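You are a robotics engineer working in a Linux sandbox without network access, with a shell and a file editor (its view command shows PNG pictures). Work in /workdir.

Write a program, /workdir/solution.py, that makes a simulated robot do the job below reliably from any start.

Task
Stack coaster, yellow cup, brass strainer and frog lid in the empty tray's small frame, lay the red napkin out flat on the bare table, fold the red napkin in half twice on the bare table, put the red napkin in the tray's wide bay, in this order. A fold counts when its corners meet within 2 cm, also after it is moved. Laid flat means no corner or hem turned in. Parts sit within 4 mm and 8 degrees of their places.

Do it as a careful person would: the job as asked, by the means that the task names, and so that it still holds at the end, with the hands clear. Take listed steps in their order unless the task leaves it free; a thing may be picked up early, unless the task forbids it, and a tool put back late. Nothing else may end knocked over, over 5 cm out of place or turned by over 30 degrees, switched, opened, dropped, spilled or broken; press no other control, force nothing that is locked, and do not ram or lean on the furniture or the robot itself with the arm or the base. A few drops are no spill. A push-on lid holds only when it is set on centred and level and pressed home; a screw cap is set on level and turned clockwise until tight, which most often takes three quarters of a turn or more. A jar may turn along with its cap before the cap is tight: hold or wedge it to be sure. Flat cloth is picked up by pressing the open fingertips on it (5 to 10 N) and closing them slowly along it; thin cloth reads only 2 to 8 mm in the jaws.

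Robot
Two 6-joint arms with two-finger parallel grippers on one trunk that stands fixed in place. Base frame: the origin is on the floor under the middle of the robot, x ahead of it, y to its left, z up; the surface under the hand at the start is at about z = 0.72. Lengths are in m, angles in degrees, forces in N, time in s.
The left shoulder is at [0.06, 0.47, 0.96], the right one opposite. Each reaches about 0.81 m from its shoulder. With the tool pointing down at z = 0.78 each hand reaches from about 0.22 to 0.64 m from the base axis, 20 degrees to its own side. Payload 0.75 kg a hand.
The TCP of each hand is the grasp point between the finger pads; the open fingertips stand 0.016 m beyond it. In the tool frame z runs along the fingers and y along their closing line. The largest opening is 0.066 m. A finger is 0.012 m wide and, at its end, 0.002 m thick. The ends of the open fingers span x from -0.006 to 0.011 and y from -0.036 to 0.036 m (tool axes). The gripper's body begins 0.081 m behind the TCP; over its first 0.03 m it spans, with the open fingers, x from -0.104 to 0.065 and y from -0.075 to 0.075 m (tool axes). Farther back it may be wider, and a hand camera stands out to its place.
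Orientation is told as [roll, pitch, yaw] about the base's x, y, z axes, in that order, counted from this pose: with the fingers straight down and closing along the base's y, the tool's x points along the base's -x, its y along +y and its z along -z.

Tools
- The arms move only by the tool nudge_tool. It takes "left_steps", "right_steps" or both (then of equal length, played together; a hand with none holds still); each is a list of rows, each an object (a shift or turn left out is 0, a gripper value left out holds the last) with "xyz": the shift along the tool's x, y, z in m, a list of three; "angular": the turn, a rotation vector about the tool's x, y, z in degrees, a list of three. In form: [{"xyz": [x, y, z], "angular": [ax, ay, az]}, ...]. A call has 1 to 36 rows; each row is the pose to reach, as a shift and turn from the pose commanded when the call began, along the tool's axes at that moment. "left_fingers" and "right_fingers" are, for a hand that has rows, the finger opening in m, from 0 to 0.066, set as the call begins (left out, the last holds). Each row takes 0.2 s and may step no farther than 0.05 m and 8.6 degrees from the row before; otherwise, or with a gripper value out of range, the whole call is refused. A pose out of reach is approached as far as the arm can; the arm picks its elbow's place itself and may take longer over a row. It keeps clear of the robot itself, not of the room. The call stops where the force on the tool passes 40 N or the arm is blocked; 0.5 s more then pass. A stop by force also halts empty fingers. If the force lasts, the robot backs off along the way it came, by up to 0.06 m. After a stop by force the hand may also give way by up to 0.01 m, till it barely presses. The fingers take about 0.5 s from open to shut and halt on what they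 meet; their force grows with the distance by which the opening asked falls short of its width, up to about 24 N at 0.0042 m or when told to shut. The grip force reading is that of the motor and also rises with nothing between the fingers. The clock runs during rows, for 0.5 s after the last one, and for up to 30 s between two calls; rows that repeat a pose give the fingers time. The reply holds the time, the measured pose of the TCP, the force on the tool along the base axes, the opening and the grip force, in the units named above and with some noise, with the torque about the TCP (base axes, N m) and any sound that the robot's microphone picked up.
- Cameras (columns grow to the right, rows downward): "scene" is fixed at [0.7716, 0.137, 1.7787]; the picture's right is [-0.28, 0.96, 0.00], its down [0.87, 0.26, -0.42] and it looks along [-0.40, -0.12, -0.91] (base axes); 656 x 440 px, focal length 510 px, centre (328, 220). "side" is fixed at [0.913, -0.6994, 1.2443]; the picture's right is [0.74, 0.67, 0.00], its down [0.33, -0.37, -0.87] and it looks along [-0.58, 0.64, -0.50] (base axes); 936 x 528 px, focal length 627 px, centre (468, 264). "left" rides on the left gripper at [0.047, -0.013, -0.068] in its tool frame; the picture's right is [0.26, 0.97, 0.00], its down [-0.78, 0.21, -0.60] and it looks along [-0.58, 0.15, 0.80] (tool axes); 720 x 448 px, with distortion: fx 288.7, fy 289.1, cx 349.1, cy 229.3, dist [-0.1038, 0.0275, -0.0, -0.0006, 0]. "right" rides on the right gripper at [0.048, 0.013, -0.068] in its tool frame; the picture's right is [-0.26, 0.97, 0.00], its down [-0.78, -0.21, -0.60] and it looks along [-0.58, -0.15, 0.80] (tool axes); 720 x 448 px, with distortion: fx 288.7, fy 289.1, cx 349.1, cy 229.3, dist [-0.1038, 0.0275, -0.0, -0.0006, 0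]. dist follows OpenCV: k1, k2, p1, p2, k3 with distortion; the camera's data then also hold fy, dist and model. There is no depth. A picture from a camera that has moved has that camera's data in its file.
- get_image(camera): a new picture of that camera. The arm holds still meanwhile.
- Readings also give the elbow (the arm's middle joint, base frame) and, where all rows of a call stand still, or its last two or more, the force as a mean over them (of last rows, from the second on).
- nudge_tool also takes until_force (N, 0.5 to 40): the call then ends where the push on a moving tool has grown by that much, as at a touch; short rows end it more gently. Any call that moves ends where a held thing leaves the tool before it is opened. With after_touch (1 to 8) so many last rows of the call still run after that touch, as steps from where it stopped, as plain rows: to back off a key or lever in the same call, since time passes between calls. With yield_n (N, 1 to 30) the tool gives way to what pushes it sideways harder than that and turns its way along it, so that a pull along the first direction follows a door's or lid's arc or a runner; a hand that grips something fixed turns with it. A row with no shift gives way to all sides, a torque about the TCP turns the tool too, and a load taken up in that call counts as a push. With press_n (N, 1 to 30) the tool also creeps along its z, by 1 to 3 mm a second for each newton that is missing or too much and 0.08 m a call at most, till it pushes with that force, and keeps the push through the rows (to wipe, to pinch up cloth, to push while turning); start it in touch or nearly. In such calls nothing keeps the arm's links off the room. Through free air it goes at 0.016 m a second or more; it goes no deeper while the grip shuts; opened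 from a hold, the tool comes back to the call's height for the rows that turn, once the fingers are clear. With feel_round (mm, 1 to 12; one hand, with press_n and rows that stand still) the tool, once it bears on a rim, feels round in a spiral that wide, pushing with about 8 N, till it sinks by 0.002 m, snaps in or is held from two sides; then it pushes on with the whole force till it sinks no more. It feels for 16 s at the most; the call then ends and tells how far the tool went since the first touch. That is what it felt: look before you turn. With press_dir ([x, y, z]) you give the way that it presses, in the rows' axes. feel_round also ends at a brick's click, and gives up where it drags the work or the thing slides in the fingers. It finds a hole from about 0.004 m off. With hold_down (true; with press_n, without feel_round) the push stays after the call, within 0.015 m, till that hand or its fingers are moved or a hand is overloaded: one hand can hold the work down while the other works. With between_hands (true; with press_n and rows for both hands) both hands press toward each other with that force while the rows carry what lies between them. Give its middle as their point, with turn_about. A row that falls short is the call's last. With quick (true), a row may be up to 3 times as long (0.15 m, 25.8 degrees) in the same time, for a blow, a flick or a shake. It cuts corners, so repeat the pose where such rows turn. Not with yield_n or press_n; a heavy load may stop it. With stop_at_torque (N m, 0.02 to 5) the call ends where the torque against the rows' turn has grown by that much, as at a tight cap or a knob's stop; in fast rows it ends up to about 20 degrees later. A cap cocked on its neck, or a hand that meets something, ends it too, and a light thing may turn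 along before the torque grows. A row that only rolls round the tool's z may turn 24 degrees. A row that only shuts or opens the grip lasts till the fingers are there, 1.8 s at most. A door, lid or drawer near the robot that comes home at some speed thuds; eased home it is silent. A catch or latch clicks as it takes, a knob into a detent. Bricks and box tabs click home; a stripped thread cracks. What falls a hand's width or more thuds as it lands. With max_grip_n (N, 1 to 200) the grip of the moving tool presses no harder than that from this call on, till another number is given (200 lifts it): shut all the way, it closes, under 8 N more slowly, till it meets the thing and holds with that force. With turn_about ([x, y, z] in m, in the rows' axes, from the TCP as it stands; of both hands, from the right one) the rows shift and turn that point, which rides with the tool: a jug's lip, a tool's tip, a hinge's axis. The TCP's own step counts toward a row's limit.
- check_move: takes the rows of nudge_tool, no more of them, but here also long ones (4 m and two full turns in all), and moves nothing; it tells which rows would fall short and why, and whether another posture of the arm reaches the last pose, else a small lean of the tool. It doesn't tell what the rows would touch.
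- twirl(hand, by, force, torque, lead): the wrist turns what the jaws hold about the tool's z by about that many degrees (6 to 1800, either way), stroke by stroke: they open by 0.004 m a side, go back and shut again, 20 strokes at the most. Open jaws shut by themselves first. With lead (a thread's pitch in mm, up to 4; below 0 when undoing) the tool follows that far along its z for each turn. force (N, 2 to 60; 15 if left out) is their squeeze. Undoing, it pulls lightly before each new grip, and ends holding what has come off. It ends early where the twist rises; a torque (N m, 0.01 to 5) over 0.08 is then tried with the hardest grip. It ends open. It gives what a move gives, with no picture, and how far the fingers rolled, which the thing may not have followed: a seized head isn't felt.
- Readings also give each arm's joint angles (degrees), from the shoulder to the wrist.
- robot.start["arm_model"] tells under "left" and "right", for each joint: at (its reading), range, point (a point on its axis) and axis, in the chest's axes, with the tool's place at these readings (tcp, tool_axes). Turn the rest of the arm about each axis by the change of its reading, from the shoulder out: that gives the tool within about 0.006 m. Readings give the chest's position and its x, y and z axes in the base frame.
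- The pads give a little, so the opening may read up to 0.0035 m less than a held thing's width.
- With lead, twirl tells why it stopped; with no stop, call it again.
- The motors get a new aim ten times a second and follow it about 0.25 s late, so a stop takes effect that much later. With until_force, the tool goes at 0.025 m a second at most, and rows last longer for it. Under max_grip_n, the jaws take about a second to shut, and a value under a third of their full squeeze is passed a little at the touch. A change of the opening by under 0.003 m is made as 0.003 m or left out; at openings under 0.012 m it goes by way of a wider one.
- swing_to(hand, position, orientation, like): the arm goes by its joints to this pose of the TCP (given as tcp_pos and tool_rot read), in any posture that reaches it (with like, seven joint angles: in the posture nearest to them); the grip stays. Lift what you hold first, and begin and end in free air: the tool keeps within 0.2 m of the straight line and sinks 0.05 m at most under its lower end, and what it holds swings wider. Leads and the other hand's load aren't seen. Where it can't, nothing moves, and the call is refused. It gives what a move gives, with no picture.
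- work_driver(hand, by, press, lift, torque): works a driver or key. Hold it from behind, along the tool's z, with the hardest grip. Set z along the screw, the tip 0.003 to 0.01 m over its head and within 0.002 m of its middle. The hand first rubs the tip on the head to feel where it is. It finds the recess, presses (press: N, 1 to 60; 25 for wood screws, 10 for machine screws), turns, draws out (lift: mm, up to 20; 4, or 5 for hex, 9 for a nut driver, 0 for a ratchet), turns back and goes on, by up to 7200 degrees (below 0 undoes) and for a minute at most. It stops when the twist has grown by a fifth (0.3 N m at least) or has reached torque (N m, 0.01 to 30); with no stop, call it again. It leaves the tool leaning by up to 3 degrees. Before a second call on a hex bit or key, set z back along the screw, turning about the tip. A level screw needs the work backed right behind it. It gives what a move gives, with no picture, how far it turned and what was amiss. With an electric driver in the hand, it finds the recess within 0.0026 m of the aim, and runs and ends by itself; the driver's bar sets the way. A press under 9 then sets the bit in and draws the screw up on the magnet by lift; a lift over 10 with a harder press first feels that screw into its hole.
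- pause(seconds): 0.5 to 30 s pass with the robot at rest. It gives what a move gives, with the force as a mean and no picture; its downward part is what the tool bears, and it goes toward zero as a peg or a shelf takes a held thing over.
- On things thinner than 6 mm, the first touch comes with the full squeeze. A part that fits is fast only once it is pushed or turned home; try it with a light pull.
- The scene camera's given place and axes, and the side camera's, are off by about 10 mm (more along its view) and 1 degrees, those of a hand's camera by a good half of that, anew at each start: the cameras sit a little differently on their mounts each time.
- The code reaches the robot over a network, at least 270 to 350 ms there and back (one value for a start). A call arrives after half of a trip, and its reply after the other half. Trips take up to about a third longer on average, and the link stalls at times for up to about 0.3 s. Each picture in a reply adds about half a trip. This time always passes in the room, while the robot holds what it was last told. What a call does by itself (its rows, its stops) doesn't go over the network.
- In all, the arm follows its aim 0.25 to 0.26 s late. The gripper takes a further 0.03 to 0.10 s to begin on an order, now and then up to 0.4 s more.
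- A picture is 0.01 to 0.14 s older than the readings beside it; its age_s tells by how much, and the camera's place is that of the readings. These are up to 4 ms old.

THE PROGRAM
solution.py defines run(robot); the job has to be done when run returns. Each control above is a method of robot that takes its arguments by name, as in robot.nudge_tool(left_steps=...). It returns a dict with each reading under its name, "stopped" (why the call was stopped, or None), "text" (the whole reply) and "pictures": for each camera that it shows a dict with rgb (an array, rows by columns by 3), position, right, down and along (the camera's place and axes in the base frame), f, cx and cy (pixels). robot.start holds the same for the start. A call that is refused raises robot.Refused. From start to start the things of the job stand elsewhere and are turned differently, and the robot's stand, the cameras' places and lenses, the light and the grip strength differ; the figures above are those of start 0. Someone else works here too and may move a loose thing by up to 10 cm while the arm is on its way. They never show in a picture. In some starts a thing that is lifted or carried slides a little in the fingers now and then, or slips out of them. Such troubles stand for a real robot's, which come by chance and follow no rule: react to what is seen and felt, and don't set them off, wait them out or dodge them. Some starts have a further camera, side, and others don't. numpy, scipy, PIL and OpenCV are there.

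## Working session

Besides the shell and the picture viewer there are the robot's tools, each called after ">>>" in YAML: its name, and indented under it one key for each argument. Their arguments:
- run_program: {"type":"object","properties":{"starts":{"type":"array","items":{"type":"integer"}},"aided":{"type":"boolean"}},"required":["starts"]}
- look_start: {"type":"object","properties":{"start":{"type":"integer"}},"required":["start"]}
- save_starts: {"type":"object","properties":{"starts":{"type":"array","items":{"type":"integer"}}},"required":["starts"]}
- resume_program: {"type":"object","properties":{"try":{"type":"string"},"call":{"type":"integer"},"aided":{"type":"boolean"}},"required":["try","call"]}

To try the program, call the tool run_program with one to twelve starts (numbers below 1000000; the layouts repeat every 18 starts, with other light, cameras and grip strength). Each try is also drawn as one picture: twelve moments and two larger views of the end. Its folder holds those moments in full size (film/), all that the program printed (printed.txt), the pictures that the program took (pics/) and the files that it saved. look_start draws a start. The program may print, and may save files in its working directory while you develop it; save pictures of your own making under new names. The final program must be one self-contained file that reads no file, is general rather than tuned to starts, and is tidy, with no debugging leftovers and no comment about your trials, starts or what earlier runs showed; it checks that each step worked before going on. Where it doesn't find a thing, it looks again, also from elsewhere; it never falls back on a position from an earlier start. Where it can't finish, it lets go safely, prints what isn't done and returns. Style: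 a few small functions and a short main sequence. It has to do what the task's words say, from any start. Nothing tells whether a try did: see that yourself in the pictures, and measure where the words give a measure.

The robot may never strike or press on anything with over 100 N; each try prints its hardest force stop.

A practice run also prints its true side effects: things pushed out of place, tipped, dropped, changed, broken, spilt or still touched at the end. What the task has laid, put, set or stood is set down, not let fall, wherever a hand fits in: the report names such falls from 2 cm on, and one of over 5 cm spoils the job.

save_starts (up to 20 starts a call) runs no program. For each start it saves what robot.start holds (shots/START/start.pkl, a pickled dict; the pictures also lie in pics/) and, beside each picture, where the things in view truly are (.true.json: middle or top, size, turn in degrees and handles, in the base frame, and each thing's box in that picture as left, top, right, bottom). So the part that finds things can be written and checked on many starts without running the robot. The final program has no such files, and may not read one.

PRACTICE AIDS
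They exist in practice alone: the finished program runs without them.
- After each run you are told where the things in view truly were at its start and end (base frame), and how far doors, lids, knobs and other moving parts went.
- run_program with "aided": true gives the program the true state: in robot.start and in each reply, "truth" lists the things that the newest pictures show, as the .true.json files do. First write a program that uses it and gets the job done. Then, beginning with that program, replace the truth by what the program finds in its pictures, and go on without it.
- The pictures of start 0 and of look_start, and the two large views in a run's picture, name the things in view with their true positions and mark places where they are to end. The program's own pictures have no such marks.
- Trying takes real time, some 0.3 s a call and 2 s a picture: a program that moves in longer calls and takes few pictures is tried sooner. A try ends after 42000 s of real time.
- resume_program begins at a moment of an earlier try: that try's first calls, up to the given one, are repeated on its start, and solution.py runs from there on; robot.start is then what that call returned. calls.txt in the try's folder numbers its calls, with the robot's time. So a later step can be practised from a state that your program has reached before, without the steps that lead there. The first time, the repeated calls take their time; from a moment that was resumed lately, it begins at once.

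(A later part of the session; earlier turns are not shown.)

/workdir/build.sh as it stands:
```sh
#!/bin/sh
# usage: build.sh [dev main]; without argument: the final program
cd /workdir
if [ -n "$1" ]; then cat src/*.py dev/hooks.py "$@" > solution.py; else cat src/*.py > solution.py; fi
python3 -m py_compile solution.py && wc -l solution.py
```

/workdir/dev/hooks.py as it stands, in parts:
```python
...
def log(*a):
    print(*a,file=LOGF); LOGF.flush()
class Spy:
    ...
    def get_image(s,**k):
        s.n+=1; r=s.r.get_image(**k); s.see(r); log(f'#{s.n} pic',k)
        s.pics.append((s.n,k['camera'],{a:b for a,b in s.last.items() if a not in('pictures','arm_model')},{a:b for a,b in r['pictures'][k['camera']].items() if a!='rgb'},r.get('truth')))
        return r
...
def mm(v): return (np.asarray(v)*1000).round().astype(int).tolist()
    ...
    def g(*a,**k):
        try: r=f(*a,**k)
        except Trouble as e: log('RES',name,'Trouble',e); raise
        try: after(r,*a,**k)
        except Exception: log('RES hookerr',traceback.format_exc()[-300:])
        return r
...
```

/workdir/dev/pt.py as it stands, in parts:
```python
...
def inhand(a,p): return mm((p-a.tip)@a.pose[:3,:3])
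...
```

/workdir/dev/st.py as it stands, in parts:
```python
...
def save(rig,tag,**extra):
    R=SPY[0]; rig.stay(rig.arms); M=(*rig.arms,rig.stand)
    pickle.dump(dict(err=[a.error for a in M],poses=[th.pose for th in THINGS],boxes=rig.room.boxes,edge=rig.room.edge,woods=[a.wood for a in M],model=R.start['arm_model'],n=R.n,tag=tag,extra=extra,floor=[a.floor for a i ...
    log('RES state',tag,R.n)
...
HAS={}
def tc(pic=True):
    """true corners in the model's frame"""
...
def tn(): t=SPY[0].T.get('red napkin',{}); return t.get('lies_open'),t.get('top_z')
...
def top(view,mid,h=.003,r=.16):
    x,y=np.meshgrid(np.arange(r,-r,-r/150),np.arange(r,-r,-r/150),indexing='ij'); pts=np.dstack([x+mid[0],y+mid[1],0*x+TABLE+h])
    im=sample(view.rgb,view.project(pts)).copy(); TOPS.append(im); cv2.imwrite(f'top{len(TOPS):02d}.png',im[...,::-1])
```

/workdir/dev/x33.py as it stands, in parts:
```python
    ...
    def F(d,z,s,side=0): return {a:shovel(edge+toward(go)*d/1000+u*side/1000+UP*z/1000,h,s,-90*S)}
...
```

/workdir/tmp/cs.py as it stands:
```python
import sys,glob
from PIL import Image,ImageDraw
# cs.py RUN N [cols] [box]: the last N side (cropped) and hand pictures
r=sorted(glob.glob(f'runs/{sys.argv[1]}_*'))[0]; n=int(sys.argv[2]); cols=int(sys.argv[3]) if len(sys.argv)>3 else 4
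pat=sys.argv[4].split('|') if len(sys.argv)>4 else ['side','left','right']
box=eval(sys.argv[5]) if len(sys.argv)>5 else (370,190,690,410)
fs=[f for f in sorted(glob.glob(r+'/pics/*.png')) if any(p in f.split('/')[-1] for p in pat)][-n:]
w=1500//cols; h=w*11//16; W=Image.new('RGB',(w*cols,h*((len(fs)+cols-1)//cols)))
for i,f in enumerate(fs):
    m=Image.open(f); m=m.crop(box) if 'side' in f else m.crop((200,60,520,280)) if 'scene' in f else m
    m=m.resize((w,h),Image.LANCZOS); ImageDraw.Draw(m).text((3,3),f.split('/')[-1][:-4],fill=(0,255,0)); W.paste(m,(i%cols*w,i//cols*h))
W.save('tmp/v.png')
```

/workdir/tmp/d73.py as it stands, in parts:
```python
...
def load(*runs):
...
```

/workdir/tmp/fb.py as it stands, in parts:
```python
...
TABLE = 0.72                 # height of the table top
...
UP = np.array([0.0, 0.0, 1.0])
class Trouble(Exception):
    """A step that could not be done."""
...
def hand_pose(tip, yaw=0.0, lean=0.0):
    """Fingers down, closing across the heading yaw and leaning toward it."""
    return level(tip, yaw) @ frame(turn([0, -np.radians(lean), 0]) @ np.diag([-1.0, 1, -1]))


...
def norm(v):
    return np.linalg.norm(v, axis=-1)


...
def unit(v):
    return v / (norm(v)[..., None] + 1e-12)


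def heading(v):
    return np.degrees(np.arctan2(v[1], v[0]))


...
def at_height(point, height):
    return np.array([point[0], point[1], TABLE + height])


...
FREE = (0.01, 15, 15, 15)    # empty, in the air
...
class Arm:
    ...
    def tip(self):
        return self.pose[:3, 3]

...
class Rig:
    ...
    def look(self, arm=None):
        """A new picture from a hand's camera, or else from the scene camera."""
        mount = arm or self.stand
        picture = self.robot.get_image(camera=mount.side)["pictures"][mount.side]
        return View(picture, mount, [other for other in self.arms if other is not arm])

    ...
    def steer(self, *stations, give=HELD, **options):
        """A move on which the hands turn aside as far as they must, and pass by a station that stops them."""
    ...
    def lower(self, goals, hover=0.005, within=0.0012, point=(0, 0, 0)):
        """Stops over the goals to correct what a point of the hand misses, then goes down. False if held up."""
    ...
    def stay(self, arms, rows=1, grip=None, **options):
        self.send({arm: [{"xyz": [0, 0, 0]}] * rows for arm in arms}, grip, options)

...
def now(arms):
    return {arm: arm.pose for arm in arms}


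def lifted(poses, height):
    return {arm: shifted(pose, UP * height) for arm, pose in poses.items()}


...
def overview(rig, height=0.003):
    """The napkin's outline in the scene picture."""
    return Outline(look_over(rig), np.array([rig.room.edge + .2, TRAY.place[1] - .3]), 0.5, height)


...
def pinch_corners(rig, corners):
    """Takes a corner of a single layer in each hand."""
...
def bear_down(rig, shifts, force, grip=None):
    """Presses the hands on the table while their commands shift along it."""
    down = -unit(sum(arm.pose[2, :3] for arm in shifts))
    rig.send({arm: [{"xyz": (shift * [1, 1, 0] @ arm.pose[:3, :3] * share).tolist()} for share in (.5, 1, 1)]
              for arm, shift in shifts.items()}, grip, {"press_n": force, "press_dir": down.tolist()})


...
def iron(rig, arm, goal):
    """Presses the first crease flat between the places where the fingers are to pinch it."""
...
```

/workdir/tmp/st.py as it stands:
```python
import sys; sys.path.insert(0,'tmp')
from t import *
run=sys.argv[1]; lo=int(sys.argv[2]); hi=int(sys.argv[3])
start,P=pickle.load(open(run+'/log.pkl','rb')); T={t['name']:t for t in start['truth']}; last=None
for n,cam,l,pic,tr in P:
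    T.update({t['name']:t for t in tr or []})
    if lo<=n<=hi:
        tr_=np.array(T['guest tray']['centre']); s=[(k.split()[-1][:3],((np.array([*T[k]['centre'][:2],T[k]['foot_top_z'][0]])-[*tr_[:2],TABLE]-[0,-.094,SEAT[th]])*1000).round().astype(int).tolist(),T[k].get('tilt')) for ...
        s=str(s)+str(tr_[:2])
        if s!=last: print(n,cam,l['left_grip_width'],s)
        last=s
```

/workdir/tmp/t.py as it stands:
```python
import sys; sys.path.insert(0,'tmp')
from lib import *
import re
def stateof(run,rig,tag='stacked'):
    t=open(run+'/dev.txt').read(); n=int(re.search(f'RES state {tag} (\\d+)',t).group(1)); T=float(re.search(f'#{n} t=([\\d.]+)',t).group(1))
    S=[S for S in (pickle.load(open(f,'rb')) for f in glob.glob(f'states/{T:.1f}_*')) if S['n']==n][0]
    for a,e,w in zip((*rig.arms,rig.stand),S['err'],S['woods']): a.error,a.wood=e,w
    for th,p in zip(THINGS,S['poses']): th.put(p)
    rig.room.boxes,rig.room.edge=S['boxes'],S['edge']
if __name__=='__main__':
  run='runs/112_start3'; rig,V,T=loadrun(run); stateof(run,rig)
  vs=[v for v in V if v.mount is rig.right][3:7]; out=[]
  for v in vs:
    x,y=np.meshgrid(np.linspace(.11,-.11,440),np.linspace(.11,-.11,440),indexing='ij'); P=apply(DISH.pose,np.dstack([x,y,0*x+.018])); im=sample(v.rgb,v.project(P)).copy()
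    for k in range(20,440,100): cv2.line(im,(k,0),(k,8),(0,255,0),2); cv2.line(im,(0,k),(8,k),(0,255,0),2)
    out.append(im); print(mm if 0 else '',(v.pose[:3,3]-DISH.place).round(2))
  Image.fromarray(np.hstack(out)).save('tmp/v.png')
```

```bash
cd /workdir; python3 - <<'E'
import pickle,glob,re,numpy as np
for r in sorted(glob.glob('runs/16[07]_*')):
    t=open(r+'/dev.txt').read(); ms=re.findall(r'RES F1 (\w+) (.*?)\n.*?RES state t1 (\d+)',t,re.S)
    try: st,P=pickle.load(open(r+'/log.pkl','rb'))
    except Exception as e: continue
    for ok,e,n in ms[:1]:
        p=[p for p in P if p[0]<=int(n) and p[4] and any(x['name']=='red napkin' for x in p[4])][-1]
        c=np.array([x for x in p[4] if x['name']=='red napkin'][0]['own_corners'])
        print(r[5:],ok,'z',((c[:,2]-.72)*1000).round(),e)
E
```

```text
160_start54 True z [12.  5.  4.  8.] T-B left [8, 13, 7] right [17, 23, 4] B [119, 133, 5] [105, -145, 4]
160_start55 True z [ 7.  4.  2. 12.] T-B left [5, 8, 3] right [7, 12, 10] B [122, 135, 4] [115, -143, 2]
160_start57 True z [ 1.  1.  1. 10.] T-B left [-4, -11, 9] right [7, -4, 0] B [125, 152, 1] [123, -127, 1]
160_start58 True z [1. 5. 1. 3.] T-B left [7, -17, 2] right [6, -15, -4] B [114, 142, 1] [92, -134, 5]
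160_start59 True z [1. 4. 7. 8.] T-B left [1, -11, 7] right [4, -6, 3] B [122, 150, 1] [123, -130, 4]
160_start60 True z [1. 1. 4. 5.] T-B left [-2, -10, 4] right [4, -6, 3] B [131, 147, 1] [120, -130, 1]
160_start61 True z [1. 3. 5. 9.] T-B left [2, 0, 8] right [22, -3, 2] B [126, 133, 1] [107, -141, 3]
160_start62 True z [ 1.  5.  5. 10.] T-B left [1, -6, 9] right [4, -5, 0] B [121, 143, 1] [119, -133, 5]
160_start63 True z [ 1.  7. 10. 11.] T-B left [3, -12, 10] right [12, 0, 3] B [126, 144, 1] [115, -136, 7]
167_start67 True z [1. 7. 1. 4.] T-B left [8, -3, 3] right [28, 5, -6]
167_start70 True z [1. 1. 7. 8.] T-B left [10, 2, 7] right [13, 6, 6]
167_start71 True z [ 7.  3.  1. 10.] T-B left [10, 12, 4] right [9, 11, 9]
167_start73 True z [8. 5. 6. 4.] T-B left [-2, 9, 3] right [-2, 10, -2]
167_start76 True z [27.  1.  1.  1.] T-B left [39, -12, -26] right [10, -23, 0]
167_start77 True z [12.  4.  3.  7.] T-B left [11, 6, 8] right [2, 6, 4]
```

```bash
cd /workdir; cat > dev/x35.py <<'E'
def f1s(R,rig,Q):
    c=tc(); o=HAS['o1']; L,Rr=rig.arms; near={L:o[0],Rr:o[2]}; far={L:o[1],Rr:o[3]}; S={L:1,Rr:-1}; N=[o[0],o[2]]; F=[o[1],o[3]]
    if not pinch_corners(rig,{a:(at_height(c[near[a]],.003),heading(c.mean(0)-c[near[a]])) for a in S}): raise Trouble('no cloth')
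    c1=tc(); log('RES held',[a.width for a in S],mm((c1-c)[N]),[inhand(a,c1[near[a]]) for a in S],[mm(a.tip-c[near[a]]) for a in S],mm([norm(L.tip-Rr.tip),norm(c[N[0]]-c[N[1]])]))
    half=Q.get('half',.121); xh=Q.get('xh',.34); yc=Q.get('yc',.03)
    H=lambda s,z,hd,le=10,y=yc:{a:hand_pose(at_height([xh+s,y+S[a]*half],z),-hd*S[a],le) for a in S}
    y0=(L.tip+Rr.tip)[1]/2; s0=L.tip[0]-xh; GV=(.002,15,20,15); hd=Q.get('hd',75)
    rig.steer(lifted(now(S),.03),give=GV,speed=.08)
    rig.steer(H(s0+.03,.12,50,0,y0),H(s0+.02,.22,60,0),H(-.08,.295,hd,0),give=GV,speed=.12); c=tc(); log('RES hang',mm(c[F]-at_height([xh,yc],0)),[inhand(a,c[near[a]]) for a in S])
    rig.steer(*[H(*p,hd) for p in Q.get('p2',[(-.075,.25),(-.03,.228),(.05,.19),(.14,.135),(.225,.075)])],give=GV,speed=.09); c=tc(); log('RES far',mm(c[F]-at_height([xh,yc],0)))
    rig.steer(H(.19,.065,hd),H(.13,.08,60),give=GV,speed=.07); cB=c=tc(); R.get_image(camera='scene'); R.get_image(camera='left'); R.get_image(camera='right'); log('RES back',mm(c[F]-at_height([xh,yc],0)),[inhand(a,c[near[a]]) for a in S])
    v=unit((c[F[0]]-c[F[1]])*[1,1,0]); u=np.cross(v,UP); mid=at_height(c[F].mean(0),0); s1=Q.get('s1',.014)
    G=lambda s,z:{a:hand_pose(mid+u*s+v*S[a]*half+UP*z,heading(u)-45*S[a],10) for a in S}
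    rig.steer(G(s1+.06,.07),G(s1+.022,.04),give=GV,speed=.06); z1=Q.get('z1',.005); rig.lower(G(s1,z1),hover=.012,within=.002)
    c=tc(); E=lambda c:[mm(c[near[a]]-c[far[a]]) for a in S]; log('RES down',E(c),'B moved',mm((c-cB)[F]),[mm(a.tip-g[:3,3]) for a,g in G(s1,z1).items()]); R.get_image(camera='left')
    if Q.get('press'): bear_down(rig,{a:0*UP for a in S},Q['press'])
    rig.stay(rig.arms,grip=Q.get('open',.05)); c=tc(); log('RES open',E(c),[mm(a.tip-g[:3,3]) for a,g in G(s1,z1).items()])
    rig.steer(lifted(now(S),.07),give=FREE,speed=.06); R.get_image(camera='left'); R.get_image(camera='right'); c=tc(); log('RES up',E(c))
    if Q.get('pat'):
        for a in S: iron(rig,a,G(s1+.004,z1)[a])
    ol=overview(rig); c=tc(); log('RES F1',E(c),'Bz',mm(c[F,2]-TABLE),'B moved',mm((c-cB)[F]),tn()); top(rig.look(),ol.middle); save(rig,'c1',o1=[o[1],o[0],o[3],o[2]])
E
./build.sh dev/st.py dev/pt.py dev/x34.py dev/x35.py; echo "dict(do='f1s',press=3)" > dev/q.txt
```

```text
1953 solution.py
```

>>> resume_program:
  try: "runs/167_start77"
  call: 193
  aided: true

```text
start 77: the program ran to its end; ended at 414 s after 42 calls; force stops 0; side effects: none; picture: runs/181_start77/film.png
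truly, at the start (base frame, m): wooden coaster middle [0.535, 0.364, 0.728], turned 6.0 degrees; yellow guest cup middle [0.655, 0.22, 0.745], turned 102.0 degrees; brass strainer middle [0.438, 0.171, 0.736], turned 28.0 degrees; frog lid middle [0.332, 0.219, 0.737], turned -62.0 degrees; red napkin middle [0.416, -0.261, 0.738], its own corners [[0.35, -0.178, 0.749], [0.328, -0.314, 0.748], [0.483, -0.345, 0.725], [0.498, -0.195, 0.73]], 31% lying open; bare table top [0.493, 0.14, 0.72], turned -90.0 degrees; tray's wide bay top [0.385, 0.464, 0.726], turned -90.0 degrees; guest tray middle [0.385, 0.42, 0.728], turned -90.0 degrees; bamboo dish middle [0.419, -0.262, 0.731], turned -97.0 degrees; spare wooden slat middle [0.692, 0.485, 0.886], turned -90.0 degrees; white tea cup middle [0.702, 0.558, 0.872], turned 145.0 degrees; purple-banded tea cup middle [0.665, 0.635, 0.876], turned 171.0 degrees; white-rimmed tasting cup middle [0.795, 0.253, 0.754], turned -160.0 degrees
truly, at the end (base frame, m): wooden coaster middle [0.385, 0.326, 0.734], turned 90.0 degrees; yellow guest cup middle [0.386, 0.325, 0.765], turned 50.0 degrees; brass strainer middle [0.385, 0.324, 0.784], turned 41.0 degrees; frog lid middle [0.385, 0.323, 0.811], turned -25.0 degrees; red napkin middle [0.435, 0.01, 0.724], its own corners [[0.334, 0.13, 0.721], [0.349, 0.129, 0.722], [0.387, -0.12, 0.725], [0.406, -0.139, 0.721]], 49% lying open; bare table top [0.493, 0.14, 0.72], turned -90.0 degrees; tray's wide bay top [0.385, 0.464, 0.726], turned -90.0 degrees; bamboo dish middle [0.419, -0.262, 0.731], turned -97.0 degrees; guest tray middle [0.385, 0.42, 0.728], turned -90.0 degrees
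```

```bash
cd /workdir && grep ^RES runs/181_start77/dev.txt; cat dev/x35.py; python3 tmp/cs.py 181 12 4
```

```text
RES Q dict(do='f1s',press=3)
RES held [0.0016, 0.002] [[-4, -10, -3], [5, 4, 1]] [[13, 0, -1], [16, 3, -6]] [[6, -19, -2], [18, 15, -2]] [238, 270]
RES hang [[-72, 130, 44], [-103, -130, 69]] [[11, 1, -1], [17, 3, -8]]
RES far [[19, 122, 1], [46, -149, 1]]
RES back [[19, 123, 1], [46, -149, 1]] [[13, 0, 0], [17, 4, -7]]
RES down [[19, -7, 5], [0, 8, 9]] B moved [[-11, -1, 0], [1, -2, 0]] [[2, -2, 3], [2, 0, 0]]
RES open [[15, -1, 0], [-20, 17, 4]] [[2, -3, -1], [4, 4, 0]]
RES up [[15, -1, 1], [-19, 19, 4]]
RES F1 [[15, -1, 1], [-19, 19, 4]] Bz [1, 1] B moved [[-25, -18, 0], [20, -15, 0]] (0.49, 0.739)
RES state c1 235
def f1s(R,rig,Q):
    c=tc(); o=HAS['o1']; L,Rr=rig.arms; near={L:o[0],Rr:o[2]}; far={L:o[1],Rr:o[3]}; S={L:1,Rr:-1}; N=[o[0],o[2]]; F=[o[1],o[3]]
    if not pinch_corners(rig,{a:(at_height(c[near[a]],.003),heading(c.mean(0)-c[near[a]])) for a in S}): raise Trouble('no cloth')
    c1=tc(); log('RES held',[a.width for a in S],mm((c1-c)[N]),[inhand(a,c1[near[a]]) for a in S],[mm(a.tip-c[near[a]]) for a in S],mm([norm(L.tip-Rr.tip),norm(c[N[0]]-c[N[1]])]))
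    half=Q.get('half',.121); xh=Q.get('xh',.34); yc=Q.get('yc',.03)
    H=lambda s,z,hd,le=10,y=yc:{a:hand_pose(at_height([xh+s,y+S[a]*half],z),-hd*S[a],le) for a in S}
    y0=(L.tip+Rr.tip)[1]/2; s0=L.tip[0]-xh; GV=(.002,15,20,15); hd=Q.get('hd',75)
    rig.steer(lifted(now(S),.03),give=GV,speed=.08)
    rig.steer(H(s0+.03,.12,50,0,y0),H(s0+.02,.22,60,0),H(-.08,.295,hd,0),give=GV,speed=.12); c=tc(); log('RES hang',mm(c[F]-at_height([xh,yc],0)),[inhand(a,c[near[a]]) for a in S])
    rig.steer(*[H(*p,hd) for p in Q.get('p2',[(-.075,.25),(-.03,.228),(.05,.19),(.14,.135),(.225,.075)])],give=GV,speed=.09); c=tc(); log('RES far',mm(c[F]-at_height([xh,yc],0)))
    rig.steer(H(.19,.065,hd),H(.13,.08,60),give=GV,speed=.07); cB=c=tc(); R.get_image(camera='scene'); R.get_image(camera='left'); R.get_image(camera='right'); log('RES back',mm(c[F]-at_height([xh,yc],0)),[inhand(a,c[near[a]]) for a in S])
    v=unit((c[F[0]]-c[F[1]])*[1,1,0]); u=np.cross(v,UP); mid=at_height(c[F].mean(0),0); s1=Q.get('s1',.014)
    G=lambda s,z:{a:hand_pose(mid+u*s+v*S[a]*half+UP*z,heading(u)-45*S[a],10) for a in S}
    rig.steer(G(s1+.06,.07),G(s1+.022,.04),give=GV,speed=.06); z1=Q.get('z1',.005); rig.lower(G(s1,z1),hover=.012,within=.002)
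    c=tc(); E=lambda c:[mm(c[near[a]]-c[far[a]]) for a in S]; log('RES down',E(c),'B moved',mm((c-cB)[F]),[mm(a.tip-g[:3,3]) for a,g in G(s1,z1).items()]); R.get_image(camera='left')
    if Q.get('press'): bear_down(rig,{a:0*UP for a in S},Q['press'])
    rig.stay(rig.arms,grip=Q.get('open',.05)); c=tc(); log('RES open',E(c),[mm(a.tip-g[:3,3]) for a,g in G(s1,z1).items()])
    rig.steer(lifted(now(S),.07),give=FREE,speed=.06); R.get_image(camera='left'); R.get_image(camera='right'); c=tc(); log('RES up',E(c))
    if Q.get('pat'):
        for a in S: iron(rig,a,G(s1+.004,z1)[a])
    ol=overview(rig); c=tc(); log('RES F1',E(c),'Bz',mm(c[F,2]-TABLE),'B moved',mm((c-cB)[F]),tn()); top(rig.look(),ol.middle); save(rig,'c1',o1=[o[1],o[0],o[3],o[2]])
```

```bash
cd /workdir && wc -l src/*.py
```

```text
  103 src/a_base.py
   90 src/b1_room.py
  255 src/b2_robot.py
  270 src/c_vision.py
  156 src/d_survey.py
  206 src/e_stack.py
  129 src/f_cloth.py
  160 src/g_lay.py
  296 src/h_fold.py
   29 src/i_main.py
 1694 total
```

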